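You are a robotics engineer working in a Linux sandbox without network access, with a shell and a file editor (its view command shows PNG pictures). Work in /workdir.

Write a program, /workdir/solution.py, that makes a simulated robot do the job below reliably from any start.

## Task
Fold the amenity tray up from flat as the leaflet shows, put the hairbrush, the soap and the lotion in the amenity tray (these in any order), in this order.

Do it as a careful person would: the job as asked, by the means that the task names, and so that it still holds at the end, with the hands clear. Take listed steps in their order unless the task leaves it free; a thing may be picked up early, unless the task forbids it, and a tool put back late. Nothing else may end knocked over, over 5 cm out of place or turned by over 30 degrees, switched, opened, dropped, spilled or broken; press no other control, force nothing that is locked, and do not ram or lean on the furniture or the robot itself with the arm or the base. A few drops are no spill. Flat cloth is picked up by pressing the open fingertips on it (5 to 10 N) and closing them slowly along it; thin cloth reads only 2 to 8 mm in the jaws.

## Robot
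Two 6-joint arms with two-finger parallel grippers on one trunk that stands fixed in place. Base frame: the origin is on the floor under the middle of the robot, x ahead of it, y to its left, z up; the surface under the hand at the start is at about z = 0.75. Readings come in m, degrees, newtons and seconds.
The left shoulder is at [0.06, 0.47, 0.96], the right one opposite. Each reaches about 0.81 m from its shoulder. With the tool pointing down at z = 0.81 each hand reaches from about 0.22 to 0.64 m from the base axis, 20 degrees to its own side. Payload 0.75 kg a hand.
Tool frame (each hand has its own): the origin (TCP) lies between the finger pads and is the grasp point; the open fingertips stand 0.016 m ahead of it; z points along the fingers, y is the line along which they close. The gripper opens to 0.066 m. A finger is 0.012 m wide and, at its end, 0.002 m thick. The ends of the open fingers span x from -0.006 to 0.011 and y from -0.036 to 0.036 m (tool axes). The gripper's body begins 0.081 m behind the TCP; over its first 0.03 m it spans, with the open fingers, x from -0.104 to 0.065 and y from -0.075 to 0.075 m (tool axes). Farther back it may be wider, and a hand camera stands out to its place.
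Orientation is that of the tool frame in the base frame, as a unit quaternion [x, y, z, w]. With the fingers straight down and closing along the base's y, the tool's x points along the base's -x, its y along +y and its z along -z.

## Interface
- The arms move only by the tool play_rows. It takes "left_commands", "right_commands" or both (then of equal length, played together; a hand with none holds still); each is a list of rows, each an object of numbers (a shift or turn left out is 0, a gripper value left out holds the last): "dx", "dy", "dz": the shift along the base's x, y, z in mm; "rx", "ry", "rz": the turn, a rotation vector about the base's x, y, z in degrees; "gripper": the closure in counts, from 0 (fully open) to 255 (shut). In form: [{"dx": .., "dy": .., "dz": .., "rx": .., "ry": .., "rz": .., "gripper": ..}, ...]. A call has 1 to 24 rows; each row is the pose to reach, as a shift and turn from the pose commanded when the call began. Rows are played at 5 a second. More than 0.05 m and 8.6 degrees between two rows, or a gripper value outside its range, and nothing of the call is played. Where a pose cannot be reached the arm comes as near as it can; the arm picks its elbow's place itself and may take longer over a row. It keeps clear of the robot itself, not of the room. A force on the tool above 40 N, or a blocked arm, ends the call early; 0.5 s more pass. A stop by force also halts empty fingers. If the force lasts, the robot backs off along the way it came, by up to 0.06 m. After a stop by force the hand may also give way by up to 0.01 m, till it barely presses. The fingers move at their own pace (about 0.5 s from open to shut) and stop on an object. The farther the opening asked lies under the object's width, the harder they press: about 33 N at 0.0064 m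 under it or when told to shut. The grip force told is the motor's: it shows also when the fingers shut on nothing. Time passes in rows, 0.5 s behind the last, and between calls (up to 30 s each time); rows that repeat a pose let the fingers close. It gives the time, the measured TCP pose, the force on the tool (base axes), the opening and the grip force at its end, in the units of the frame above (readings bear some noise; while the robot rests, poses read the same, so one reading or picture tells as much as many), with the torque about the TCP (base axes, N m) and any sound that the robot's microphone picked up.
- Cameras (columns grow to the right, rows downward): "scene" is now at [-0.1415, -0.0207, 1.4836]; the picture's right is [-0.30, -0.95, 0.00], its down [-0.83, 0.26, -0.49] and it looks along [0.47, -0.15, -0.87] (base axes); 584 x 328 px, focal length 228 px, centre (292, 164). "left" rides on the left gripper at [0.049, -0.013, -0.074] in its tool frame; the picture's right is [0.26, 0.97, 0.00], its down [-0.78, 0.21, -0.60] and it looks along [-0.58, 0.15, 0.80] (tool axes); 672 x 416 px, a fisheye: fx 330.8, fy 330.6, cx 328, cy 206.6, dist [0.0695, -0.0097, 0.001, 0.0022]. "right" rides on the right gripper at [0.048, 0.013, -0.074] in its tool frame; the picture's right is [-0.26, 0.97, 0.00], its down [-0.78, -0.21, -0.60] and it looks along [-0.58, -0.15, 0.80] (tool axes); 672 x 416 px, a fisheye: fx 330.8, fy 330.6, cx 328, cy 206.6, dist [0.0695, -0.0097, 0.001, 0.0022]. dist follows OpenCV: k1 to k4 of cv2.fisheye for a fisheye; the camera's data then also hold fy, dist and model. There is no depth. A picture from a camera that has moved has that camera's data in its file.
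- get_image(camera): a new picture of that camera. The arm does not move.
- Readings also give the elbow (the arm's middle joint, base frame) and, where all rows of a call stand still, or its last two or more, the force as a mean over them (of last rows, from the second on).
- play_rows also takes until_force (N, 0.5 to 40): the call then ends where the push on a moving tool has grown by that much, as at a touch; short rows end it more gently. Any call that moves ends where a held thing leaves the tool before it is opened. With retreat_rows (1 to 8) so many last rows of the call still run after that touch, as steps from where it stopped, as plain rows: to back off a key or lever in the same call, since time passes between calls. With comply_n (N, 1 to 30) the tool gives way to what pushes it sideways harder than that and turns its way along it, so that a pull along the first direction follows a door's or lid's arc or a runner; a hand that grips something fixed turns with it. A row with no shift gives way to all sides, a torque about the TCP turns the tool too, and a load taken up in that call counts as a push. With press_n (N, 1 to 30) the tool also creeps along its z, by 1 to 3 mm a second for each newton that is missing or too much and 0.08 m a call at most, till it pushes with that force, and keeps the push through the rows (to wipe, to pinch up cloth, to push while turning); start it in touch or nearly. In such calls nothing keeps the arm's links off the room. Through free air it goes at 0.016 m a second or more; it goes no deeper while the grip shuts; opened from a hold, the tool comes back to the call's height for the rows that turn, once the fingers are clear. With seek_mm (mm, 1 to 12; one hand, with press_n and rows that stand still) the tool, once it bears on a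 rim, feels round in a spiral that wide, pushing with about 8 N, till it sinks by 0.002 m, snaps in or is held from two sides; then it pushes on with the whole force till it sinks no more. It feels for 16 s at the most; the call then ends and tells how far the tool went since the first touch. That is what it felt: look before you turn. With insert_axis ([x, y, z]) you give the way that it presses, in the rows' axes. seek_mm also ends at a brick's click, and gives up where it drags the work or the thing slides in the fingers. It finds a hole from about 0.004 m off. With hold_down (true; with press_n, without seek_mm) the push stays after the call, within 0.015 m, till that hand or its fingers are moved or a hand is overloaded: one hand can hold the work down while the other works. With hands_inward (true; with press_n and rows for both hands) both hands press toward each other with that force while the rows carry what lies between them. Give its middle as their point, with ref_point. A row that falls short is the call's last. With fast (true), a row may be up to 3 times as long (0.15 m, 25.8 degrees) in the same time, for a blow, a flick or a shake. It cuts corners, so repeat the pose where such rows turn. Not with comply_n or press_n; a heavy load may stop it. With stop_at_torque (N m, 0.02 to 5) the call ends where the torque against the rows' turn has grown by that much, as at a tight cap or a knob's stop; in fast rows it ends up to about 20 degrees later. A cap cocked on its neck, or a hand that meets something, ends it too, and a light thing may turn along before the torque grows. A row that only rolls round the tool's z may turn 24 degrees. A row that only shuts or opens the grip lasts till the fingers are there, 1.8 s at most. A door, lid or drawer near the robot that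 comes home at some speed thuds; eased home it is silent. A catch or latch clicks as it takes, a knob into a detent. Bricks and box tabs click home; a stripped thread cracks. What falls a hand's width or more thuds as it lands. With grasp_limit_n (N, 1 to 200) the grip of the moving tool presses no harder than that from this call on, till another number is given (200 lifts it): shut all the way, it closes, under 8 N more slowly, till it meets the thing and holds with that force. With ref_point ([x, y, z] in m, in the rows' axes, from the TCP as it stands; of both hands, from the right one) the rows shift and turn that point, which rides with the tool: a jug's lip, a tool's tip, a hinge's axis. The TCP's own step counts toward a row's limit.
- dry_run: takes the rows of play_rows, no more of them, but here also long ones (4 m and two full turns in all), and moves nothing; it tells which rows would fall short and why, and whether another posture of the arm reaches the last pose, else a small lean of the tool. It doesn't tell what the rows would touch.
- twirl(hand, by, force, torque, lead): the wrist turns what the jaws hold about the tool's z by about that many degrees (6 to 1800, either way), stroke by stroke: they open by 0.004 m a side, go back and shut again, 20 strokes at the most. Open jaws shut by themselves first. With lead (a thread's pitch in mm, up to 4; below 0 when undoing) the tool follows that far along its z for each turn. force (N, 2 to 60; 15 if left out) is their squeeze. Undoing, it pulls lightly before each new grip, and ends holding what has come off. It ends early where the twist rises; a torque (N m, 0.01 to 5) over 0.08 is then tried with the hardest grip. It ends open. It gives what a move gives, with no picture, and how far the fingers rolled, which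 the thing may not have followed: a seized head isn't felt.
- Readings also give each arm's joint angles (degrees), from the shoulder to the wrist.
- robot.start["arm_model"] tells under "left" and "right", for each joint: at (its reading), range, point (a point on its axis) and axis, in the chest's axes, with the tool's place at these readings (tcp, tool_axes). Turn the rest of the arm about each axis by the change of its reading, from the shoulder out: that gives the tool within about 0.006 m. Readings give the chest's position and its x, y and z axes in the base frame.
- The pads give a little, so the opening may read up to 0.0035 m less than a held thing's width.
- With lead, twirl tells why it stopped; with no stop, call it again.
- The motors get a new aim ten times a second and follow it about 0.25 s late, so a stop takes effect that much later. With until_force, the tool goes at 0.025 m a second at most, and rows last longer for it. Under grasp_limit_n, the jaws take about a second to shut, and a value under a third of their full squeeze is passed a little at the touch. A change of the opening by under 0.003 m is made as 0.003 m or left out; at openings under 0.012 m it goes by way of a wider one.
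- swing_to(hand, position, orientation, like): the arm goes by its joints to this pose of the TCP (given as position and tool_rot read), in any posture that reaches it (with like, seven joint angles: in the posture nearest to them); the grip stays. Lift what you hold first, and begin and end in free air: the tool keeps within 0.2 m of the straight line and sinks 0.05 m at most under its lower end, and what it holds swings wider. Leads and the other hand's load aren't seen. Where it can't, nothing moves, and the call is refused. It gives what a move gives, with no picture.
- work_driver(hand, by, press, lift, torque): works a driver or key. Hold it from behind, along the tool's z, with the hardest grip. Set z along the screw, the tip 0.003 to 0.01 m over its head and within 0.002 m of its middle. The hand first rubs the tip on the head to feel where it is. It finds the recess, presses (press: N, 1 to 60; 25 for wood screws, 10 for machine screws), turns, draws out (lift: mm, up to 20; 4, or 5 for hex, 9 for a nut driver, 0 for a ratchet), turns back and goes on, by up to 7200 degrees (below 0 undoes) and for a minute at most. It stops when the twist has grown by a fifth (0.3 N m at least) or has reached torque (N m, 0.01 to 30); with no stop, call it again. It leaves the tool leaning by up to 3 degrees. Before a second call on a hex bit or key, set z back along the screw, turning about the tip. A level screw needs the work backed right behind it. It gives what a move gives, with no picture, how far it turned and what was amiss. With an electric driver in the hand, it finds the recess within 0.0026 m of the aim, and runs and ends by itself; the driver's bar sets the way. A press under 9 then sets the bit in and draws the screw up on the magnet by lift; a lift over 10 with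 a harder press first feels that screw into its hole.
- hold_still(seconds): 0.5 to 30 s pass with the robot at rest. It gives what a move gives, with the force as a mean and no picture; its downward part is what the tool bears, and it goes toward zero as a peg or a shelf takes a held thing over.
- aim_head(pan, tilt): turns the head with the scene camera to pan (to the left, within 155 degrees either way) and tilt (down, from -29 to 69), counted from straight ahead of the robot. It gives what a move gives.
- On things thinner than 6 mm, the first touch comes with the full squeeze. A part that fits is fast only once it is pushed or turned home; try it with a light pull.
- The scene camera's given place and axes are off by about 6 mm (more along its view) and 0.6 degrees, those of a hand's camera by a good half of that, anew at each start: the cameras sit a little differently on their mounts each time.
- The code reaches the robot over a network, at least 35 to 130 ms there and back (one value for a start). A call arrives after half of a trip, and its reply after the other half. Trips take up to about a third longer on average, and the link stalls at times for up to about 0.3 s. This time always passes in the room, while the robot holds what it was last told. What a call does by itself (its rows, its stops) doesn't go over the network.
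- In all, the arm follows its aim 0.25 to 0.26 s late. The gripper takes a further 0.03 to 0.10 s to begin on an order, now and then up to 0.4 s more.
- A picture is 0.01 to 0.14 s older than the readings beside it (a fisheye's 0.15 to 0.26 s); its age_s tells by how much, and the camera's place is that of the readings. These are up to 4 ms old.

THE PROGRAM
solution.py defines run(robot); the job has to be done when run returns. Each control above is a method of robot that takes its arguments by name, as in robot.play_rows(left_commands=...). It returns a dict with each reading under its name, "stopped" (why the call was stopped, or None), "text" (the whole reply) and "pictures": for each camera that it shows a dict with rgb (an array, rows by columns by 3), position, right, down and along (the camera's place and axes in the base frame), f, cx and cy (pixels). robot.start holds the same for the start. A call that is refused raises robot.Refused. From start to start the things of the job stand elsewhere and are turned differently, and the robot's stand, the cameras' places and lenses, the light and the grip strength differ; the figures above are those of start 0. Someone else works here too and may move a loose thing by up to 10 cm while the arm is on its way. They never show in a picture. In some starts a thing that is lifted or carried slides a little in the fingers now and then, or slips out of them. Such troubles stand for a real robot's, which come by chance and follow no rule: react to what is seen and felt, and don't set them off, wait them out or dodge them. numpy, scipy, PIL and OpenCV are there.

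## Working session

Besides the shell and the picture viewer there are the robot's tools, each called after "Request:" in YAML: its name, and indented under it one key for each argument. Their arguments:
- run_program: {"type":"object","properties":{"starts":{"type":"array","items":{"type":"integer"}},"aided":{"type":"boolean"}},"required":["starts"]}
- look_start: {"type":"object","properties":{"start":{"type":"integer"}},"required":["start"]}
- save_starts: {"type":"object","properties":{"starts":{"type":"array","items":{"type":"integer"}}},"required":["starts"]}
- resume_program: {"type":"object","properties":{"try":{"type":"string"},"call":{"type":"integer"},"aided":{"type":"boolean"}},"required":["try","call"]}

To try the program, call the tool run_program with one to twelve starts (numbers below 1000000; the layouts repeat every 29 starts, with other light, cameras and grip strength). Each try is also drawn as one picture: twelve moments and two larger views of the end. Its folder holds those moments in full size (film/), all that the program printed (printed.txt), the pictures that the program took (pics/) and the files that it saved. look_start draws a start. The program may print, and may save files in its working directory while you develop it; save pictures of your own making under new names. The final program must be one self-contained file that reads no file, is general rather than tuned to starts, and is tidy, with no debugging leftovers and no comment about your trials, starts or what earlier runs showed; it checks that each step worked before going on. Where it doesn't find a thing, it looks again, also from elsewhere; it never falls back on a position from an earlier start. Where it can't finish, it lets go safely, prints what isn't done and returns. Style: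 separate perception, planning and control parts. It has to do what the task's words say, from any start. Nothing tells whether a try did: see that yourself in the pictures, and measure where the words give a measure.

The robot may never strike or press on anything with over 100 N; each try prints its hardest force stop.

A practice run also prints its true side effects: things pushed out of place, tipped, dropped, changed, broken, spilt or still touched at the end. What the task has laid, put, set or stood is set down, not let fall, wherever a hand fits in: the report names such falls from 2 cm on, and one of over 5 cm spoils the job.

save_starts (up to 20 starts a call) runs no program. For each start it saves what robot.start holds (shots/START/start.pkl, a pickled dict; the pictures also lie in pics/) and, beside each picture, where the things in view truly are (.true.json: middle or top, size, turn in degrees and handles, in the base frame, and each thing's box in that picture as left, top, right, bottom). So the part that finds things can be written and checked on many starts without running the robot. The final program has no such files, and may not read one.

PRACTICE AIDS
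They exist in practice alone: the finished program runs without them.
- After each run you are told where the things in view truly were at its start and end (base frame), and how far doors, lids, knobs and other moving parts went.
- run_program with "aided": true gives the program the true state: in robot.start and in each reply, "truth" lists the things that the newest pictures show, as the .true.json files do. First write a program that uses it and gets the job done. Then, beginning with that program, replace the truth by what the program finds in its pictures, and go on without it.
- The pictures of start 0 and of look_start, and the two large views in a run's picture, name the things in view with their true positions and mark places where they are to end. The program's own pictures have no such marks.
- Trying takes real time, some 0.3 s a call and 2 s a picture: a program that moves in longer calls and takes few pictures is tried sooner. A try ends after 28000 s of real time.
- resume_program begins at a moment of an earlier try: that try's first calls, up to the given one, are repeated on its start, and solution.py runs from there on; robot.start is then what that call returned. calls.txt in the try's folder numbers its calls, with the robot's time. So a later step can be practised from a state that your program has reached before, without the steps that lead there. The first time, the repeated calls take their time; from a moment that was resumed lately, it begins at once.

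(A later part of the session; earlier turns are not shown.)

```bash
cd /workdir; cat dev/p5_control.py dev/p6_lookout.py
```

```text
# ======================================================================================
# Control
# ======================================================================================

ROW_KEYS = ("dx", "dy", "dz", "rx", "ry", "rz")
MAX_ROWS = 24
FULL_GRIP = 200
TIP_TO_TCP = Pose(p=(0, 0, -TIP_AHEAD))


class Arm:
    """One arm's state, and the commands that take it to true poses in spite of sag and friction."""

    def __init__(self, name, start):
        self.name = name
        chest = np.round(start["chest position"], 3)
        self.nominal = self.chain = Chain.from_model(start["arm_model"][name], chest)
        self.read(start)
        self.nominal_mount = self.mount = self.reported.inverse() @ reported_camera(start["pictures"][name])
        self.commanded = self.reported
        self.aim = Waypoint(self.pose, self.opening)
        self.accepted = self.commanded, self.aim
        self.slack = np.zeros(6)
        self.adrift = True

    def read(self, reply):
        R = Rotation.from_quat(reply[self.name + "_tool_rot"]).as_matrix()
        self.reported = Pose(R, np.array(reply[self.name + "_position"]) * 1000 + TIP_AHEAD * R[:, 2])
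        self.joints = self.nominal.solve(self.reported)
        self.opening = reply[self.name + "_gripper_width"] * 1000
        self.force = np.array(reply[self.name + "_wrist_force"])

    @property
    def pose(self):
        return self.chain.pose(self.joints)

    def command_for(self, waypoint):
        """The pose to command for the next waypoint, which becomes the arm's aim."""
        joints = self.chain.solve(waypoint.pose)
        self.slack = np.clip(self.slack + (joints - self.chain.solve(self.aim.pose)) / 0.04, -1, 1)
        self.aim = waypoint
        gravity, per_newton = self.nominal.loads(joints, Y * waypoint.aside)
        pushing = per_newton @ waypoint.push
        friction = (FRICTION + FRICTION_PER_NM * np.abs(gravity - pushing)) * self.slack
        return self.nominal.pose(joints - SAG_PER_NM * gravity + GIVE_PER_NM * pushing + friction)

    def recalibrate(self, chain, mount):
        self.aim = replace(self.aim, pose=chain.pose(self.chain.solve(self.aim.pose)))
        self.chain, self.mount = chain, mount

    def lose_track(self):
        """After a call that ended early the robot takes the measured pose for the commanded one."""
        self.commanded = self.reported
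        self.aim = Waypoint(self.pose, self.opening)

    def rows_for(self, waypoints):
        origin = self.commanded @ TIP_TO_TCP
        rows = []
        for waypoint in waypoints:
            self.commanded = self.command_for(waypoint)
            row = dict(zip(ROW_KEYS, map(float, origin.step_to(self.commanded @ TIP_TO_TCP))))
            row["gripper"] = int(round(255 * np.clip(1 - waypoint.opening / FULL_OPENING, 0, 1)))
            rows.append(row)
        return rows

    def steps_along(self, waypoints, stride):
        """Waypoints no farther apart than the stride, from the present aim on."""
        steps, last = [], self.aim
        for goal in waypoints:
            goal = replace(goal, opening=last.opening if goal.opening is None else goal.opening)
            way = last.pose.step_to(goal.pose)
            length = np.linalg.norm(way[:3]) + 1.3 * np.linalg.norm(goal.push - last.push)
            swing = np.abs(self.chain.solve(goal.pose) - self.chain.solve(last.pose)).max()
            count = int(np.ceil(max(length / stride, np.linalg.norm(way[3:]) / min(6.0, stride), min(swing, 160) / 9, 1)))
            for share in np.arange(1, count + 1) / count:
                steps.append(Waypoint(last.pose.nudged(way * share), last.opening + share * (goal.opening - last.opening),
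                                      last.push + share * (goal.push - last.push), goal.aside))
            last = goal
        return steps


class Rig:
    """The robot's arms, cameras and microphone."""

    def __init__(self, robot):
        self.robot = robot
        self.left, self.right = self.arms = [Arm(name, robot.start) for name in ("left", "right")]
        self.reply = robot.start
        self.heard_click = False
        self.head_error = np.zeros(3)

    def call(self, control, **arguments):
        """Calls a control; raises a setback if that ends early."""
        try:
            self.reply = getattr(self.robot, control)(**arguments)
        except self.robot.Refused as refusal:
            for arm in self.arms:
                arm.commanded, arm.aim = arm.accepted
            raise Setback(f"the robot refused a move ({refusal})") from refusal
        text = self.reply["text"]
        self.heard_click |= bool(re.search("heard.*click", text))
        stop = self.reply["stopped"] or ("out of reach" if "out of reach" in text else "")
        for arm in self.arms:
            arm.read(self.reply)
            if stop and (arm.name + "_commands" in arguments or f"({arm.name} hand)" in text):
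                arm.lose_track()
            arm.adrift |= bool(stop)
            arm.accepted = arm.commanded, arm.aim
        if "left the tool" in stop:
            raise Slip(int((re.findall(r"row (\d+)", stop) or [MAX_ROWS])[0]))
        if stop:
            raise Setback(f"a move was stopped ({stop})")

    def wait(self, seconds):
        self.call("hold_still", seconds=seconds)

    def anchor_commands(self, arm):
        """Repeats the present pose as an absolute command, from which the following rows are counted."""
        arm.commanded = arm.command_for(Waypoint(arm.pose, arm.aim.opening))
        tcp = arm.commanded @ TIP_TO_TCP
        self.call("swing_to", hand=arm.name, position=(tcp.p / 1000).tolist(),
                  orientation=Rotation.from_matrix(tcp.R).as_quat().tolist(),
                  like=list(self.reply[arm.name + "_joint angles"]))
        arm.adrift = False

    def move(self, arm, *waypoints, stride=20.0, laden=False, **options):
        """Follows the waypoints with at most stride between two rows.

        Card that gives way under the fingers ends a call just as a slip does; unless the hand is laden, it goes on.
        """
        steps, slips = arm.steps_along(waypoints, stride), 0
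        if not all(arm.chain.reaches(step.pose) for step in steps[len(steps) // 4:]):
            raise Setback(f"the {arm.name} arm cannot follow the path")
        while steps:
            batch, steps = steps[:MAX_ROWS], steps[MAX_ROWS:]
            try:
                self.call("play_rows", **{arm.name + "_commands": arm.rows_for(batch)}, **options)
            except Slip as slip:
                slips += 1
                if laden or slips > 4:
                    raise
                steps = arm.steps_along(batch[min(slip.row, len(batch)) - 1:], 20.0) + steps

    def grip(self, arm, opening, rows=2, **options):
        arm.aim = replace(arm.aim, opening=opening)
        self.move(arm, *[arm.aim] * rows, **options)

    def ease(self, arm, press):
        """Takes the squeeze off the fingers and, at the same moment, most of the push off the hand."""
        arm.aim = replace(arm.aim, push=unit(arm.aim.push) * press)
        self.grip(arm, min(FULL_OPENING, arm.opening + 1.5), rows=1, grasp_limit_n=FULL_GRIP)

    def fly(self, arm, pose, opening, obstacles):
        """Goes to a pose through free air."""
        if arm.adrift:
            self.anchor_commands(arm)
        other, = (other for other in self.arms if other is not arm)
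        obstacles = np.vstack([obstacles, hand_skin(other.pose, other.opening)])
        self.move(arm, *plan_flight(arm.chain, arm.aim.pose, pose, opening, obstacles), stride=30.0)

    def back_off(self, arm):
        """Takes the force off a hand, lets go and draws the hand out of whatever it is in."""
        self.move(arm, Waypoint(arm.pose, arm.opening), stride=12.0)
        self.grip(arm, min(FULL_OPENING, arm.opening + 14), grasp_limit_n=FULL_GRIP)
        self.move(arm, *plan_retreat(arm.chain, arm.aim.pose), stride=12.0)

    def look(self, arm):
        self.wait(0.5)
        picture = self.robot.get_image(camera=arm.name)["pictures"][arm.name]
        view = View(picture, arm.pose @ arm.mount)
        view.hide([arm.pose(piece) for piece in finger_pieces(arm.opening)], 3)
        return view

    def aim_head(self, pan, tilt):
        self.call("aim_head", pan=pan, tilt=tilt)

    def look_with_head(self):
        self.wait(0.5)
        picture = self.robot.get_image(camera="scene")["pictures"]["scene"]
        return View(picture, reported_camera(picture).shifted(-self.head_error))


# ======================================================================================
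# Looking for things
# ======================================================================================

HEAD_AIMS = [(0, 55), (-25, 52), (25, 52), (0, 42), (0, 66)]


class Lookout:
    """Finds the things with the robot's cameras and keeps the scene up to date."""

    def __init__(self, rig):
        self.rig = rig
        self.scene = None

    def fly(self, arm, pose, opening=FULL_OPENING, without=()):
        self.rig.fly(arm, pose, opening, self.scene.everything(without))

    def rest(self, *arms):
        for arm in arms:
            if np.linalg.norm(arm.aim.pose.p - rest_pose(arm.chain).p) > 30:
                self.fly(arm, rest_pose(arm.chain))

    def survey(self):
        """A first scene from the head's pictures: the blank and the two cartons."""
        for arm in self.rig.arms:
            self.rig.fly(arm, rest_pose(arm.chain), FULL_OPENING, np.zeros((0, 3)))
        for pan, tilt in HEAD_AIMS:
            self.rig.aim_head(pan, tilt)
            view = self.rig.look_with_head()
            blank, cartons = find_blank(view, on_table(Tray(Pose()), y=100), 520), find_cartons(view)
            if blank and cartons:
                self.scene = Scene(Bench(view, blank, cartons, 90), blank, cartons)
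                return
        raise Setback("the flat tray and the toiletries are not to be seen")

    def calibrate(self):
        """Measures both arms' errors on the flat blank, which has to lie still meanwhile."""
        self.survey()
        blank, sightings, finger_fits = self.scene.tray, [], {}
        for arm in self.rig.arms:
            views, count = [], len(sightings)
            for pose in viewpoints(arm.chain, arm.mount, blank.pose.p, 250, self.scene.everything(), CALIBRATION_VIEWS):
                self.fly(arm, pose)
                views.append(self.rig.look(arm))
                if fit := place_camera(views[-1], blank):
                    sightings.append(Sighting(arm.name, arm.joints, *fit))
                if len(sightings) == count + 7:
                    break
            if len(sightings) < count + 4:
                raise Setback(f"the {arm.name} hand's camera does not see the flat tray well")
            finger_fits[arm.name] = locate_mount(views, arm.mount, arm.opening)
            self.rest(arm)
        after = self.rig.look_with_head()
        again = find_blank(after, blank, 130)
        if not again or np.abs(again.skin() - blank.skin()).max() > 5:
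            raise Setback("the flat tray was moved while it was being measured")
        chains, mounts, pose = calibrate({arm.name: arm.nominal for arm in self.rig.arms},
                                         {arm.name: arm.nominal_mount for arm in self.rig.arms},
                                         finger_fits, sightings, blank.pose)
        for arm in self.rig.arms:
            arm.recalibrate(chains[arm.name], mounts[arm.name])
        self.rig.head_error += blank.pose.p - pose.p
        after.camera = after.camera.shifted(pose.p - blank.pose.p)
        cartons = find_cartons(after) or list(self.scene.items.values())
        self.scene = Scene(Bench(after, blank.at(pose), cartons, 90), blank.at(pose), cartons)

    def find_lotion(self):
        """Only a hand's camera tells the lotion from the table; once it is found, the space over the board is known."""
        lotion = next(item for item in ITEMS if item.round)
        self.sight_item(lotion.stances(np.mean([item.pose.p for item in self.scene.items.values()], axis=0))[0])
        self.rest(*self.rig.arms)
        self.scene.bench = Bench(self.rig.look_with_head(), self.scene.tray, list(self.scene.items.values()), 0)

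    def views_of(self, arm, target, distance, count=2):
        self.rest(*(other for other in self.rig.arms if other is not arm and not other.aim.push.any()))
        views = []
        for pose in itertools.islice(viewpoints(arm.chain, arm.mount, target, distance, self.scene.everything(), PAIR_VIEWS), count):
            self.fly(arm, pose)
            views.append(self.rig.look(arm))
        return views

    def places_to_look(self, thing):
        """Where a thing was, then where the head sees something like it, then places round about."""
        yield thing.pose.p
        self.rest(*self.rig.arms)
        for score, guess in candidates(self.rig.look_with_head(), [thing], 300, 180, 2):
            if score > 0.2:
                yield guess.pose.p
        for angle in range(0, 360, 90):
            yield thing.pose.p + 110 * heading(angle)

    def sight(self, arm, guess, distance, find):
        """Looks for a thing till a pair of views that are aimed at it shows it."""
        for place in self.places_to_look(guess):
            for _ in range(2):
                views = self.views_of(arm, place, distance)
                if not views:
                    break
                thing, wrong = find(views, guess, place)
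                if wrong > 3 * GOOD_FIT or np.linalg.norm(thing.pose.p - place) > 190:
                    break
                if np.linalg.norm(thing.pose.p - place) < 45:
                    return thing
                guess, place = thing, thing.pose.p
        raise Setback(f"the {guess.name} is not to be seen")

    def sight_tray(self, ranges=None, arm=None):
        """Measures where the tray lies and the angles of the creases that may have changed."""
        self.scene.tray = self.sight(arm or self.rig.left, self.scene.tray, 250, functools.partial(find_tray, ranges=ranges))

    def sight_item(self, guess):
        find = functools.partial(find_item, tray=self.scene.tray, bench=self.scene.bench)
        self.scene.items[guess.name] = self.sight(self.rig.right, guess, 210, find)

    def hover(self, arm, waypoint):
        """Brings a hand to a waypoint in the tray's frame and checks the tray from there."""
        self.fly(arm, self.scene.tray.pose @ waypoint.pose, waypoint.opening)
        self.confirm_tray(arm)

    def confirm_tray(self, arm):
        """Checks from close by that the tray still lies where it did, or very nearly."""
        old = self.scene.tray
        tray, wrong = measure([self.rig.look(arm)], old, TRAY_NUDGE, least=0.02)
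        shift = np.abs(tray.skin() - old.skin()).max()
        if wrong > 2 * GOOD_FIT or shift > 14:
            raise Setback("the tray has moved")
        if shift > 5:
            self.scene.tray = tray

    def confirm_item(self, arm, old):
        """Checks from close by that an item still lies where it did, or very nearly; gives it as it lies."""
        item, wrong = measure_item([self.rig.look(arm)], old, self.scene.tray, ITEM_NUDGE)
        if wrong > 3 * GOOD_FIT or np.abs(item.skin() - old.skin()).max() > 9:
            raise Setback(f"the {old.name} has moved")
        return item
```

```bash
cd /workdir; cat dev/p7_folding.py dev/p8_packing.py dev/p9_run.py
```

```text
# ======================================================================================
# Handling the tray
# ======================================================================================

WALLS = [("wall", side) for side in SIDES]
STANDING = 85.5


class Handler:
    """What folding and packing have in common."""

    def __init__(self, rig, lookout):
        self.rig, self.lookout = rig, lookout

    @property
    def scene(self):
        return self.lookout.scene

    @property
    def tray(self):
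        return self.lookout.scene.tray

    def pinch(self, arm, what, thinnest, thickest, limit=FULL_GRIP):
        self.rig.grip(arm, 0.0, rows=4 if limit == FULL_GRIP else 8, grasp_limit_n=limit)
        if not thinnest < arm.opening < thickest:
            raise Setback(f"the fingers did not close on {what}")

    def carry(self, grip, poses):
        """Takes the tray by a long wall with the left hand, leads it through some poses and sets it down."""
        arm = self.rig.left
        self.lookout.hover(arm, grip.raised(HOVER))
        self.rig.move(arm, *placed(self.tray.pose, [grip]), stride=15)
        self.pinch(arm, "a long wall", 0.8, 6.0)
        way = [Waypoint(pose @ grip.pose, 0.0) for pose in (self.tray.pose, *poses[1:])]
        try:
            self.rig.move(arm, *(waypoint.raised(4) for waypoint in way), way[-1], laden=True)
        finally:
            held = arm.pose @ grip.pose.inverse()
            self.scene.shift_tray(Pose.level(*held.p[:2], TABLE, held.yaw))
        self.rig.grip(arm, grip.opening)
        self.rig.move(arm, arm.aim.raised(HOVER))


class Folder(Handler):
    """Folds the tray with the left hand, while the right one holds it down where that is needed."""

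    def __init__(self, rig, lookout):
        super().__init__(rig, lookout)
        self.worker, self.holder = rig.left, rig.right

    def expect(self, folds):
        self.scene.tray = self.tray.with_folds(folds)

    def follow(self, waypoints, **options):
        """Moves the working hand along waypoints in the tray's frame."""
        self.rig.move(self.worker, *placed(self.tray.pose, waypoints), **options)

    def drag(self):
        """Slides the flat blank with the fingertips pressed on its floor."""
        press, shift = plan_drag(self.worker.chain, self.scene)
        self.lookout.fly(self.worker, press.raised(HOVER).pose, press.opening)
        self.lookout.confirm_tray(self.worker)
        there = press.pose.shifted(shift)
        self.rig.move(self.worker, press.raised(10))
        self.rig.move(self.worker, press, replace(press, push=-14 * Z), stride=5)
        self.rig.move(self.worker, Waypoint(there, push=-14 * Z), stride=12)
        self.rig.move(self.worker, Waypoint(there), Waypoint(there).raised(HOVER))
        self.scene.tray = self.tray.at(self.tray.pose.shifted(0.85 * shift))
        self.lookout.sight_tray()

    def take_edge(self, jaw, angle, grip):
        """Sets the fingers across a crease and, with a grip, on the panel's edge; gives their anchor and tilt."""
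        anchor, tilt = jaw.anchor(angle), np.interp(angle, (10, 25), (-2.5, 0))
        span = min(FULL_OPENING, jaw.span(anchor, tilt, angle) + (0 if grip else 3))
        self.lookout.hover(self.worker, jaw.at(anchor, tilt, FULL_OPENING, lift=HOVER))
        self.follow([jaw.at(anchor, tilt, FULL_OPENING, lift=8)])
        self.follow([jaw.at(anchor, tilt, FULL_OPENING, lift=0.7), *[jaw.at(anchor, tilt, span, lift=0.7)] * 2,
                     jaw.at(anchor, tilt, span, press=16)], stride=3.5)
        self.follow([jaw.at(anchor, tilt, span, press=26 if grip else 20)], stride=5)
        if grip:
            self.follow([jaw.at(anchor, tilt, span - 1, span - 15, press=26, grip=grip)], grasp_limit_n=float(grip))
            anchor += np.clip(self.worker.opening + 0.7 - span, -8, 2)
            felt, _ = jaw.stance(self.tray.pose.inverse() @ self.worker.pose, self.worker.opening)
            self.scene.tray = self.tray.at(self.tray.pose @ Pose(p=jaw.frame.R[:, 1] * np.clip(anchor - felt, -4, 4)))
        return anchor, tilt

    def stroke(self, jaw, angle, profile_from, grip, dwell=0.0):
        """Works a panel up once; gives the angle that it was taken to."""
        anchor, tilt = self.take_edge(jaw, angle, grip)
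        profile = profile_from(anchor, tilt)
        steps, reached = jaw.stroke(anchor, profile, grip), profile[-1][0]
        try:
            self.follow(steps, laden=bool(grip))
            if grip and self.worker.opening < steps[-1].opening + 3:
                reached = angle
            if dwell and reached > 115 and self.worker.opening < steps[-1].opening + 14:
                self.rig.wait(dwell)
        except Setback:
            anchor, tilt = jaw.stance(self.tray.pose.inverse() @ self.worker.pose, self.worker.opening)
            profile, reached = [(tilt + 20, tilt)], np.interp(tilt - 3, *np.transpose(profile)[::-1])
        self.rig.ease(self.worker, 8.0)
        self.follow(jaw.release(anchor, profile), stride=7)
        self.follow([jaw.at(anchor, 0, FULL_OPENING, lift=HOVER)])
        return reached

    def raise_walls(self):
        """Bends the long walls past upright, stroke by stroke, until they stay standing."""
        goals, misses = dict.fromkeys(SIDES, 150.0), 0
        for _ in range(24):
            side = min(SIDES, key=lambda side: self.tray.folds["wall", side])
            angle = max(0.0, self.tray.folds["wall", side])
            if angle >= STANDING:
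                return
            jaws = {s: wall_jaw(self.worker.chain, self.tray, s, self.scene.surroundings()) for s in SIDES}
            if not all(jaws.values()):
                self.drag()
                continue
            jaw, upright = jaws[side], self.tray.at(Pose())
            grip = np.interp(angle, (2, 12), (17, 7)) + 2 * (misses % 4) if angle <= HOOKED else 0.0
            reached = self.stroke(jaw, angle, lambda anchor, tilt: wall_profile(jaw, upright, side, anchor, tilt, goals[side]),
                                  grip, dwell=20)
            if reached > 140:
                goals[side] = min(goals[side] + 6, 164)
            self.expect({("wall", side): max(angle, 0.58 * reached - (0 if reached > 115 else 8))})
            ranges = {name: (0, 112) for name in WALLS}
            if reached > 125:
                ranges.update({("ear", end, side): (-84, 0) for end in SIDES})
            self.lookout.sight_tray(ranges)
            misses = misses + 1 if self.tray.folds["wall", side] < angle + 4 else 0
        raise Setback("the long walls do not stay up")

    def lift_flap(self):
        """Creases the end's flap just so far that a fingertip fits under its edge; more would spoil the roll."""
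        for grip in (11.0, 14.0, 9.0, 17.0):
            if self.tray.folds["inner", 1] > 5:
                return
            reached = self.stroke(FLAP_JAW, 0.0, lambda anchor, tilt: FLAP_JAW.profile(anchor, 0.0, tilt, 31, 0), grip)
            self.expect({("inner", 1): max(0.0, 0.58 * reached - 12.5)})
            self.lookout.sight_tray()
        raise Setback("the end's flap does not come up")

    def hold_down(self, holds):
        """Presses the floor down with the other hand, while the working one watches from above the flap."""
        keys = plan_hold(self.holder.chain, self.tray.pose, holds, self.scene.surroundings(), margin=0.0)
        if not keys:
            raise Setback("the tray cannot be held where it lies")
        hold, above = placed(self.tray.pose.inverse(), keys)
        self.lookout.fly(self.worker, self.tray.pose @ WATCH.pose)
        self.lookout.fly(self.holder, self.tray.pose @ above.pose, 0.0)
        self.lookout.confirm_tray(self.worker)
        self.rig.move(self.holder, *placed(self.tray.pose, [hold.raised(10)]), stride=15)
        self.rig.move(self.holder, *placed(self.tray.pose, [hold.raised(0), hold]), stride=5)

    def let_go(self):
        """Draws the holding hand out of the tray."""
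        self.rig.move(self.holder, self.holder.aim.raised(0), stride=10)
        self.rig.move(self.holder, *plan_retreat(self.holder.chain, self.holder.aim.pose), stride=12)

    def fold_ear(self, side):
        """Pinches an ear and bends it so far in that it stays across the end."""
        angle = max(-45.0, self.tray.folds["ear", 1, side])
        grip = ear_grip(side, angle, FULL_OPENING)
        self.lookout.hover(self.worker, grip.raised(HOVER))
        self.follow([grip], stride=15)
        self.pinch(self.worker, "an ear", 0.8, 6.0)
        self.follow(ear_swing(side, angle, 146))
        self.rig.wait(12)
        self.follow(ear_swing(side, 146, 95))
        self.expect({("ear", 1, side): 82.0})
        self.rig.grip(self.worker, 25.0)
        self.follow([ear_grip(side, 95, 25.0).raised(HOVER)])

    def raise_flap(self):
        approach, slide, lift, bend, leave = raising_pass()
        self.lookout.fly(self.worker, self.tray.pose @ approach[0].pose, approach[0].opening)
        for waypoints, stride in ((approach, 20), (slide, 5), (lift, 7), (bend, 5)):
            self.follow(waypoints, stride=stride)
        self.rig.wait(6)
        self.expect(end_folds(1, 52.0, 57.0, 11.0))
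        self.follow(leave, stride=10)

    def roll_flap(self):
        """Rolls the raised flap over the ears, till it lies flat against them."""
        approach, roll, pinch = rolling_pass()
        self.lookout.fly(self.worker, self.tray.pose @ approach[0].pose, approach[0].opening)
        self.follow(approach)
        self.follow(roll + pinch, stride=6)
        if self.worker.opening > 13:
            self.follow([seating_grip(14)], stride=2)
        self.follow([seating_grip()], stride=3)
        self.pinch(self.worker, "the three layers of the end wall", 7.0, 11.5)
        self.expect(end_folds(1, 90.0, 75.0, 105.0))

    def seat_flap(self):
        """Draws the flap down by rocking the pinched wall, at need with an eased grip, till the tabs click home."""
        for lean, grip in ((-5, FULL_GRIP), (-8, 8.0), (-11, 8.0), (-12, 16.0)):
            if self.rig.heard_click:
                break
            for limit in (2.0, 3.0, 4.0) if grip < FULL_GRIP else ():
                self.follow([seating_grip()] * 4, grasp_limit_n=limit)
            self.follow([seating_grip(lean / 2, press=4), *[seating_grip(lean, press=4)] * 2, seating_grip()],
                        stride=2, grasp_limit_n=grip)
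        if not self.rig.heard_click:
            raise Setback("the end's tabs do not click into their slots")

    def press_ridge(self):
        """Presses the end wall's top level, which drives the tabs fully home."""
        self.lookout.fly(self.worker, self.tray.pose @ ridge_press(RIM_HEIGHT + 40).pose, ridge_press().opening)
        self.follow([ridge_press(RIM_HEIGHT + 8)])
        self.follow([ridge_press(), ridge_press(press=20)], stride=3)
        self.follow([ridge_press(), ridge_press(RIM_HEIGHT + 40)])
        self.expect({**end_folds(1, 90.0, 90.0, 90.0), **{("ear", 1, side): 90.0 for side in SIDES}})

    def roll_end(self):
        """Folds the end at the tray's +x until its tabs click, going on from whatever state it is in."""
        holds = holding_poses(self.tray)
        flat = self.tray.folds["outer", 1] < 35
        self.place_for_work(holds)
        if flat:
            self.lift_flap()
            self.place_for_work(holds)
        self.hold_down(holds)
        if flat:
            for side in SIDES:
                if self.tray.folds["ear", 1, side] < 68:
                    self.fold_ear(side)
            self.raise_flap()
        self.roll_flap()
        self.seat_flap()
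        self.let_go()
        self.rig.grip(self.worker, 30.0, grasp_limit_n=FULL_GRIP)
        self.follow([seating_grip(opening=30.0).raised(HOVER)])
        self.lookout.rest(self.holder)

    def begin_end(self):
        """Turns the tray's frame so that the end to be closed next, the nearer one to its work place, is at +x."""
        if self.tray.folds["outer", 1] > 45 or (self.tray.folds["outer", -1] < 45 and abs(wrap(self.tray.pose.yaw - 80)) > 90):
            self.scene.tray = self.tray.reversed()
        self.rig.heard_click = False

    def review_end(self):
        ranges = {**dict.fromkeys(WALLS, (63, 112)), **{("ear", 1, side): (-84, 98) for side in SIDES},
                  **end_folds(1, (0, 91), (0, 98), (0, 112))}
        self.lookout.sight_tray(None if self.rig.heard_click else ranges)

    def close_end(self):
        if not self.rig.heard_click:
            self.roll_end()
        self.press_ridge()
        self.lookout.sight_tray({("outer", 1): (0, 91)})
        if self.tray.folds["outer", 1] < 78:
            self.rig.heard_click = False
            raise Setback("the end has sprung open")
        self.expect({("outer", 1): 90.0})

    def place_for_work(self, holds):
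        chains = self.worker.chain, self.holder.chain
        for _ in range(3):
            if workable(*chains, self.tray.pose, holds, self.scene.surroundings(), 3.0):
                return
            self.carry(*plan_carry(self.worker.chain, self.scene, work_poses(*chains, self.scene, holds)))
            self.lookout.sight_tray({name: (70, 112) for name in WALLS})
        raise Setback("the tray cannot be placed where both hands reach it")


GENTLE_GRIP = 10.0


class Packer(Handler):
    """Puts the toiletries into the folded tray with the right hand."""

    def __init__(self, rig, lookout):
        super().__init__(rig, lookout)
        self.arm = rig.right

    def take_stock(self):
        """Measures the tray and the items with the packing hand's own camera; gives the names of those outside."""
        before = self.tray
        self.lookout.sight_tray(arm=self.arm if self.arm.chain.spare_reach(Pose(p=before.pose.p)) > -190 else None)
        after, self.scene.tray = self.tray, before
        self.scene.shift_tray(after.pose)
        for item in list(self.scene.items.values()):
            self.lookout.sight_item(item)
        return [name for name in self.scene.items if name not in self.scene.packed()]

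    def advance(self):
        """Puts the next item in, or brings the tray within reach for that."""
        move, carrying = plan_packing(self.arm.chain, self.rig.left.chain, self.scene)
        if carrying:
            self.lookout.rest(self.arm)
            return self.carry(*carrying)
        self.lookout.rest(self.rig.left)
        item, take = self.pick_up(move.item, move.take)
        try:
            self.transfer(item, take, *placed(self.tray.pose, [move.put]), RIM_HEIGHT + 10)
            self.lookout.confirm_tray(self.arm)
            self.set_down(*placed(self.tray.pose, [move.put]))
            self.scene.items[item.name] = move.stowed.at(self.tray.pose @ move.stowed.pose)
        except Slip:
            self.scene.items[item.name] = item.stances(self.arm.pose.p)[0]
            raise
        except Setback:
            self.transfer(item, take, take, 20.0)
            self.set_down(take)
            raise

    def pick_up(self, item, take):
        """Checks the item from just above it and grips it gently; gives it and the hand's waypoint as they then are."""
        frame, (_, width, height) = item.footing()
        above = take.raised(frame.p[2] + height + 28 - take.pose.p[2])
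        self.lookout.fly(self.arm, above.raised(30).pose, take.opening)
        self.rig.move(self.arm, above)
        seen = self.lookout.confirm_item(self.arm, item)
        take, = placed(seen.pose @ item.pose.inverse(), [take])
        self.rig.move(self.arm, take.raised(above.pose.p[2] - take.pose.p[2]), take, stride=10)
        self.pinch(self.arm, f"the {item.name}", width - 5, width + 3, GENTLE_GRIP)
        return seen, take

    def transfer(self, item, take, goal, lift):
        load = take.pose.inverse()(item.skin())
        way = plan_transfer(self.arm.chain, self.arm.aim.pose, goal, load, self.scene.everything([item.name]), lift)
        self.rig.move(self.arm, way[0], stride=10, laden=True)
        self.rig.move(self.arm, *way[1:], laden=True)
        if self.arm.opening < item.footing()[1][1] - 12:
            raise Slip(0)

    def set_down(self, put):
        self.rig.move(self.arm, Waypoint(put.pose.shifted(Z * 14), 0.0), stride=10, laden=True)
        self.rig.move(self.arm, Waypoint(put.pose, 0.0, -Z), stride=4, laden=True)
        self.rig.grip(self.arm, put.opening, rows=3)
        self.rig.move(self.arm, put.raised(CRUISE), stride=12, grasp_limit_n=FULL_GRIP)


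# ======================================================================================
# The job
# ======================================================================================

class Job:
    """Takes the steps in their order, and takes a step again, after a fresh look, where it goes amiss."""

    def __init__(self, robot):
        self.rig = Rig(robot)
        self.lookout = Lookout(self.rig)
        self.folder, self.packer = Folder(self.rig, self.lookout), Packer(self.rig, self.lookout)

    def persist(self, step, tries, look_again=lambda: None):
        for attempt in range(tries):
            try:
                if attempt:
                    self.withdraw()
                    look_again()
                return step()
            except Setback:
                if attempt == tries - 1:
                    raise

    def withdraw(self):
        """Lets go and takes both hands out of the work."""
        for arm, _ in itertools.product(self.rig.arms, range(3)):
            if arm.pose.p[2] < TABLE + 100:
                with contextlib.suppress(Setback):
                    self.rig.back_off(arm)

    def measure(self):
        self.persist(self.lookout.calibrate, 4)
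        self.persist(self.lookout.find_lotion, 3)

    def raise_walls(self):
        self.persist(self.folder.raise_walls, 5, lambda: self.lookout.sight_tray(ANY_FOLDS))

    def close_end(self):
        self.folder.begin_end()
        self.persist(self.folder.close_end, 6, self.folder.review_end)

    def pack(self):
        for _ in range(16):
            outside = self.persist(self.packer.take_stock, 3)
            if not outside:
                return
            try:
                self.packer.advance()
            except Setback:
                self.withdraw()
        raise Setback("still outside: " + ", ".join(outside))

    def finish(self):
        """Takes both hands clear of the work."""
        self.withdraw()
        for arm in self.rig.arms if self.lookout.scene else ():
            with contextlib.suppress(Setback):
                self.persist(functools.partial(self.lookout.rest, arm), 2)


def run(robot):
    job = Job(robot)
    steps = [("find the tray and the toiletries", job.measure), ("fold the long walls up", job.raise_walls),
             ("close one end", job.close_end), ("close the other end", job.close_end),
             ("put the toiletries in the tray", job.pack)]
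    try:
        while steps:
            steps[0][1]()
            del steps[0]
    except Setback as setback:
        print(f"Not done: {'; '.join(name for name, _ in steps)} ({setback}).")
    finally:
        job.finish()
```

```bash
cd /workdir; sed -n 1,330p dev/p4_planning.py
```

```text
# ======================================================================================
# Planning
# ======================================================================================

class Setback(Exception):
    """A step did not go as planned, or cannot be planned."""


class Slip(Setback):
    """What the fingers held has left them."""

    def __init__(self, row):
        super().__init__("what the fingers held has left them")
        self.row = row


@dataclass
class Waypoint:
    """A pose of the fingertips, with the opening and the force that they are to exert there.

    aside is how far along the tool's y from their middle that force acts.
    """
    pose: Pose
    opening: float = None
    push: np.ndarray = field(default_factory=lambda: np.zeros(3))
    aside: float = 0.0

    def raised(self, by):
        return Waypoint(self.pose.shifted(Z * by), self.opening)


def placed(frame, waypoints):
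    return [replace(w, pose=frame @ w.pose, push=frame.R @ w.push) for w in waypoints]


def tool_at(point, z, x):
    """The pose that has the middle between the fingertips at a point."""
    R = axes_from(z, x)
    return Pose(R, point - R[:, 0] * TIP_MIDDLE)


def leaning(toward, angle):
    """Where the fingers point when the hand leans toward a side."""
    return -Z * cosd(angle) - toward * sind(angle)


def heading(angle):
    return vec(cosd(angle), sind(angle), 0)


def reachable(chain, waypoints, margin=8.0):
    """Whether an arm can pass through the waypoints without unwinding its wrist."""
    if not all(chain.reaches(w.pose, margin) for w in waypoints):
        return False
    return np.abs(np.diff([chain.solve(w.pose) for w in waypoints], axis=0)).max(initial=0) < 150


def clearance(waypoints, points, fingers=True):
    return min(hand_gap(w.pose, w.opening, points, fingers) for w in waypoints)


def first(options, failure):
    for option in options:
        return option
    raise Setback(failure)


class Scene:
    """What is known of the table and the things on it."""

    def __init__(self, bench, tray, items):
        self.bench, self.tray, self.items = bench, tray, {item.name: item for item in items}

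    def surroundings(self, without=()):
        """Points on everything but the tray."""
        return np.vstack([self.bench.fixed, *(item.skin() for name, item in self.items.items() if name not in without)])

    def everything(self, without=()):
        return np.vstack([self.surroundings(without), self.tray.skin()])

    def packed(self):
        return [name for name, item in self.items.items() if holds(self.tray, item)]

    def shift_tray(self, pose):
        """Moves the tray with what lies in it."""
        for name in self.packed():
            self.items[name] = self.items[name].at(pose @ self.tray.pose.inverse() @ self.items[name].pose)
        self.tray = self.tray.at(pose)

    def room_gauge(self):
        """Gives a function that tells how much room the tray would have on the table at some poses."""
        points = self.surroundings(self.packed())
        tree = cKDTree(points[points[:, 2] < TABLE + 30, :2])
        outline = self.tray.at(Pose()).skin()[::2]
        return lambda *poses: min(tree.query(pose(outline)[:, :2], distance_upper_bound=40)[0].min(initial=40)
                                  for pose in poses)


def holds(tray, item):
    """Whether an item lies within the walls of the folded tray and low in it."""
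    local = tray.pose.inverse()(np.vstack(item.solids()))
    return np.all(np.abs(local[:, :2]) < INSIDE + 5) and local[:, 2].min() < 12


# ---- Free flight and looking ----------------------------------------------------------

def rest_pose(chain):
    return Pose(axes_from(-Z, -X), (270, chain.shoulder.p[1], TABLE + 260))


def plan_flight(chain, start, goal, opening, obstacles):
    """Waypoints through free air: straight if that is clear, else higher or nearer to the shoulder."""
    def room(poses):
        return min(min(hand_gap(pose, opening, obstacles), hand_skin(pose, opening)[:, 2].min() - TABLE) for pose in poses)

    def withdrawn(pose, up, back):
        return pose.shifted(Z * up + back * unit((chain.shoulder.p - pose.p) * (1, 1, 0)))

    needed = min(12.0, room([start, goal]) - 1)
    routes = [[]] + [[withdrawn(start, up, back), withdrawn(goal, up, back)]
                     for back in (0, 50, 110) for up in (30, 70, 120)] + [[withdrawn(start, 90, 50), rest_pose(chain)]]
    best = None
    for route in routes:
        stops = [start, *route, goal]
        poses = [pose for a, b in zip(stops, stops[1:]) for pose in chain.way(a, b)]
        if all(chain.reaches(pose) for pose in poses):
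            gap = room(poses)
            if gap >= needed:
                return [Waypoint(pose, opening) for pose in poses]
            best = max(best or (gap, poses), (gap, poses), key=lambda pair: pair[0])
    if best is None or best[0] < min(3.0, needed - 3):
        raise Setback("there is no clear way for the hand")
    return [Waypoint(pose, opening) for pose in best[1]]


def plan_retreat(chain, start):
    """Waypoints back along the fingers and up, to above the tray's rim."""
    rise = max(0.0, TABLE + 110 - start.p[2])
    back = start.shifted(-start.R[:, 2] * min(rise, 12) + Z * min(rise, 4))
    for inward in (0, 20, 50, 90):
        up = back.shifted(Z * rise + inward * unit((chain.shoulder.p - start.p) * (1, 1, 0)))
        if chain.reaches(up):
            return [Waypoint(back), Waypoint(up)]
    return [Waypoint(back)]


def viewpoint(chain, mount, target, distance, roll, obstacles, side=0.0, lean=5.0):
    """A pose from which a hand's camera sees the target ahead of its open fingers; None if there is none.

    The hand leans toward its shoulder as far as it has to, and by side to the left of that.
    """
    inward = unit((chain.shoulder.p - target) * (1, 1, 0))
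    sight = unit(vec(-0.56, -0.1 * np.sign(mount.p[1]), 0.82))
    for farther, angle in itertools.product((0, 50, 110), np.arange(lean, 62, 6)):
        z = turn(inward * side) @ leaning(inward, angle)
        R = axes_from(z, turn(Z * roll) @ inward)
        pose = Pose(R, target - R @ (sight * (distance + farther) + mount.p))
        steep = -(R @ sight)[2] > 0.55
        if (steep and pose.p[2] > TABLE + 85 and chain.reaches(pose, 14)
                and hand_gap(pose, FULL_OPENING, obstacles) > 22):
            return pose
    return None


def viewpoints(chain, mount, target, distance, obstacles, wishes):
    """Those of the wished views (roll, side, lean) that can be had."""
    poses = (viewpoint(chain, mount, target, distance, roll, obstacles, side, lean) for roll, side, lean in wishes)
    return (pose for pose in poses if pose is not None)


CALIBRATION_VIEWS = [(0, 0, -20), (-55, 15, 5), (-110, 0, 20), (0, 25, 5), (55, -15, 5), (110, 0, 20), (0, -25, 5),
                     (-140, 10, 30), (140, -10, 30), (-30, -10, 0), (30, 10, 0), (-80, -15, 10), (80, 15, 10)]
PAIR_VIEWS = [(-40, 0, -13), (40, 0, -13), (0, 20, -13), (0, -20, -13), (-90, 0, 0), (90, 0, 0), (-140, 0, 20), (140, 0, 20)]


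# ---- Raising a panel from the table with one hand --------------------------------------

HOOKED = 30.0  # From this angle on, a panel's edge stays on the finger without being gripped.
CLOSING = 36.0  # From this angle between a panel and the jaws on, closing them folds it.


@dataclass
class Jaw:
    """The fingers set across a crease: one is anchored behind it, the other works the panel beyond it.

    The frame, given in the tray's, lies under the crease with y toward the panel. The hand tilts about the anchored fingertip;
    it may also lean along the crease, on the fingertips' corners.
    """
    frame: Pose
    flip: int
    width: float
    lean: float = 0.0

    def at(self, anchor, tilt, span, opening=None, press=0.0, lift=0.0, grip=0.0):
        """The arm takes over as much of the grip's force as would make the anchored finger slip."""
        push = self.frame.R @ vec(0, -max(0.0, grip - press / 2), -press)
        middle = vec(0, -anchor, CARD + lift) + vec(0, cosd(tilt), sind(tilt)) * span / 2
        corner = Pose.about(X * (TIP_MIDDLE - TIP_HALF_WIDTH * np.sign(self.lean)), Y * self.lean)
        return Waypoint(self.frame @ tool_at(middle, leaning(-Y, tilt), self.flip * X) @ corner,
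                        span if opening is None else max(0.0, opening), push, self.flip * span / 2)

    def anchor(self, angle):
        """How far behind the crease the one finger can stand while the other clears the panel's edge."""
        return min(46.0, FULL_OPENING - 3.2 - self.width * cosd(angle) - CARD / 2 * sind(angle))

    def span(self, anchor, tilt, angle):
        """The opening at which the working finger touches the panel."""
        face = (np.linspace(0, self.width, 200)[:, None] * vec(cosd(angle), sind(angle))
                + CARD / 2 * vec(sind(angle), -cosd(angle) - 1) + (anchor, 0))
        depth = face @ vec(-sind(tilt), cosd(tilt))
        return (face @ vec(cosd(tilt), sind(tilt)) - 0.1 * depth)[depth >= min(0, depth.max())].max()

    def profile(self, anchor, angle, tilt, most, goal):
        """Pairs of the panel's angle and the hand's tilt: the edge is levered up till the jaws can close on it."""
        pairs = [(angle, tilt)]
        depth = self.width * sind(angle - tilt) - anchor * sind(tilt)
        while angle - tilt < CLOSING + 4 and tilt < most:
            tilt = min(tilt + 2.5, most)
            angle = tilt + np.degrees(np.arcsin((depth + anchor * sind(tilt)) / self.width))
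            pairs.append((angle, tilt))
        if pairs[0][0] > HOOKED and angle - tilt >= CLOSING:
            most = max(tilt, min(most, 42))
            top = goal if anchor > 32 else min(134, most + 84 + max(0, anchor - 18))
            pairs += [(a, min(most, tilt + 0.7 * max(0, a - max(angle, tilt + 55))))
                      for a in np.linspace(angle, top, int((top - angle) / 3.5) + 2)[1:]]
        return pairs

    def stroke(self, anchor, profile, grip):
        """Waypoints along a profile; with a grip, the fingers keep to the edge with that force while they lever it."""
        angles, tilts = np.transpose(profile)
        spans = vec(*(self.span(anchor, tilt, angle) - 0.5 for angle, tilt in profile))
        squeezes = 14 if grip else np.interp(angles, (110, 145), (3.5, 9))
        presses = np.interp(angles, (20, 60, 115, 145), (27, 22, 18, 24))
        return [self.at(anchor, *values, grip=grip)
                for values in zip(tilts, spans, np.minimum.accumulate(spans - squeezes), presses)]

    def release(self, anchor, profile):
        """Waypoints that let the panel spring back while the card is still held down.

        The hand comes upright before it rises, as card clings to a fingertip that has pressed it at a slant.
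        """
        back = [(angle, tilt) for angle, tilt in profile[::-2] if angle - tilt > CLOSING + 10] or profile[-1:]
        spans = [min(FULL_OPENING, self.span(anchor, tilt, angle) + 2) for angle, tilt in back]
        return [*(self.at(anchor, tilt, span, press=8) for (_, tilt), span in zip(back, spans)),
                self.at(anchor, back[-1][1], FULL_OPENING, press=4), self.at(anchor, back[-1][1] / 2, FULL_OPENING, press=2),
                self.at(anchor, 0, FULL_OPENING)]

    def stance(self, pose, opening):
        """The anchor and the tilt that a pose in the tray's frame amounts to."""
        local = self.frame.inverse() @ pose
        tilt = bearing(*-self.flip * local.R[1:, 1])
        return opening / 2 * cosd(tilt) - local(X * TIP_MIDDLE)[1], tilt


HOVER = 75.0


FLAP_JAW = Jaw(Pose.level(TOP_HINGE, 0, 0, -90), -1, FLAP_WIDTH)


def wall_jaw(chain, tray, side, surroundings, margin=8.0):
    """How the hand can be set on a long wall so that it can make all its strokes; None if it cannot."""
    for wanted, lean in ((margin + 14, 0), (margin + 14, 10), (margin, 0), (margin, 10), (margin, 17)):
        options = []
        for station, flip, sign in itertools.product((0, 30, -30, 60, -60), SIDES, SIDES if lean else [0]):
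            jaw = Jaw(Pose.level(station, side * WALL_HINGE, 0, 90 - 90 * side), flip, WALL_WIDTH, sign * lean)
            keys = placed(tray.pose, [jaw.at(15, -3, 66, lift=HOVER), *(jaw.at(15, tilt, 62) for tilt in (-3, 20, 28, 34, 40, 46)),
                                      *(jaw.at(46, tilt, 66 - tilt) for tilt in (42, 34, 27, 20, 0))])
            if reachable(chain, keys, wanted) and clearance(keys, surroundings) > 12 + margin / 2:
                options.append((abs(station) + abs(chain.solve(keys[0].pose)[5]) / 10, jaw))
        if options:
            return min(options, key=lambda option: option[0])[1]
    return None


def wall_profile(jaw, tray, side, anchor, tilt, goal):
    """The farthest stroke that keeps the hand's body off the other long wall."""
    other = tray.skin(without=[name for name in PANELS if name != ("wall", -side)])
    angle = max(0.0, tray.folds["wall", side])
    needed = np.interp(tray.folds["wall", -side], (40, 60), (4.5, 8.5))
    for most in (46, 42, 40, 38, 36, 34, 32, 29) if angle > 6 else (27,):
        profile = jaw.profile(anchor, angle, tilt, most, goal)
        if clearance(jaw.stroke(anchor, profile, 0), other, fingers=False) > needed:
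            break
    return profile


def plan_drag(chain, scene):
    """The hand's place on the flat blank and the shortest shift after which both long walls can be raised."""
    tray, room, surroundings = scene.tray, scene.room_gauge(), scene.surroundings()
    needed = min(14.0, room(tray.pose) - 1)
    shifts = sorted(box_corners(np.arange(-160, 161, 20), np.arange(-160, 261, 20), [0]), key=np.linalg.norm)
    inward = unit((chain.shoulder.p - tray.pose.p) * (1, 1, 0))

    def options():
        for margin, shift in itertools.product((22, 14), shifts[1:]):
            goal = tray.at(tray.pose.shifted(shift))
            if not scene.bench.carries(goal.pose) or room(*(tray.pose.shifted(shift * k / 4) for k in range(1, 5))) < needed:
                continue
            if all(wall_jaw(chain, goal, side, surroundings, margin) for side in SIDES):
                for lean in (0, 12, 24, 36):
                    press = Waypoint(tool_at(tray.pose.p + Z * CARD, leaning(inward, lean), inward), 60.0)
                    keys = [press.raised(HOVER), press, Waypoint(press.pose.shifted(shift), 60.0)]
                    if reachable(chain, keys, 20) and clearance(keys, surroundings) > 12:
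                        yield press, shift

    return first(options(), "the blank cannot be brought within reach")


# ---- Closing the end at the tray's +x; all waypoints are in the tray's frame -------------

def ear_grip(side, angle, opening=0.0):
    up, inward = vec(0, side * cosd(89), sind(89)), vec(0, -side * sind(89), cosd(89))
    along = X * cosd(angle) + inward * sind(angle)
    point = vec(EAR_HINGE, side * WALL_HINGE, CARD / 2) + 22 * up + 31 * along
    return Waypoint(tool_at(point, side * along * sind(10) - up * cosd(10), -side * along), opening)


def ear_swing(side, start, end):
    return [ear_grip(side, angle) for angle in np.linspace(start, end, int(abs(end - start) / 5.5) + 2)[1:]]


def astride(x, z, lean, span, squeeze=0.0, push=(0, 0), outer=False):
    """Both fingers in the tray's middle plane; x and z are those of the inner fingertip, or of the outer one."""
    middle = vec(x, 0, z) + vec(cosd(lean), 0, -sind(lean)) * (-span if outer else span) / 2
    return Waypoint(tool_at(middle, leaning(X, lean), Y), max(0.0, span - squeeze), vec(push[0], 0, push[1]))


def raising_pass():
```

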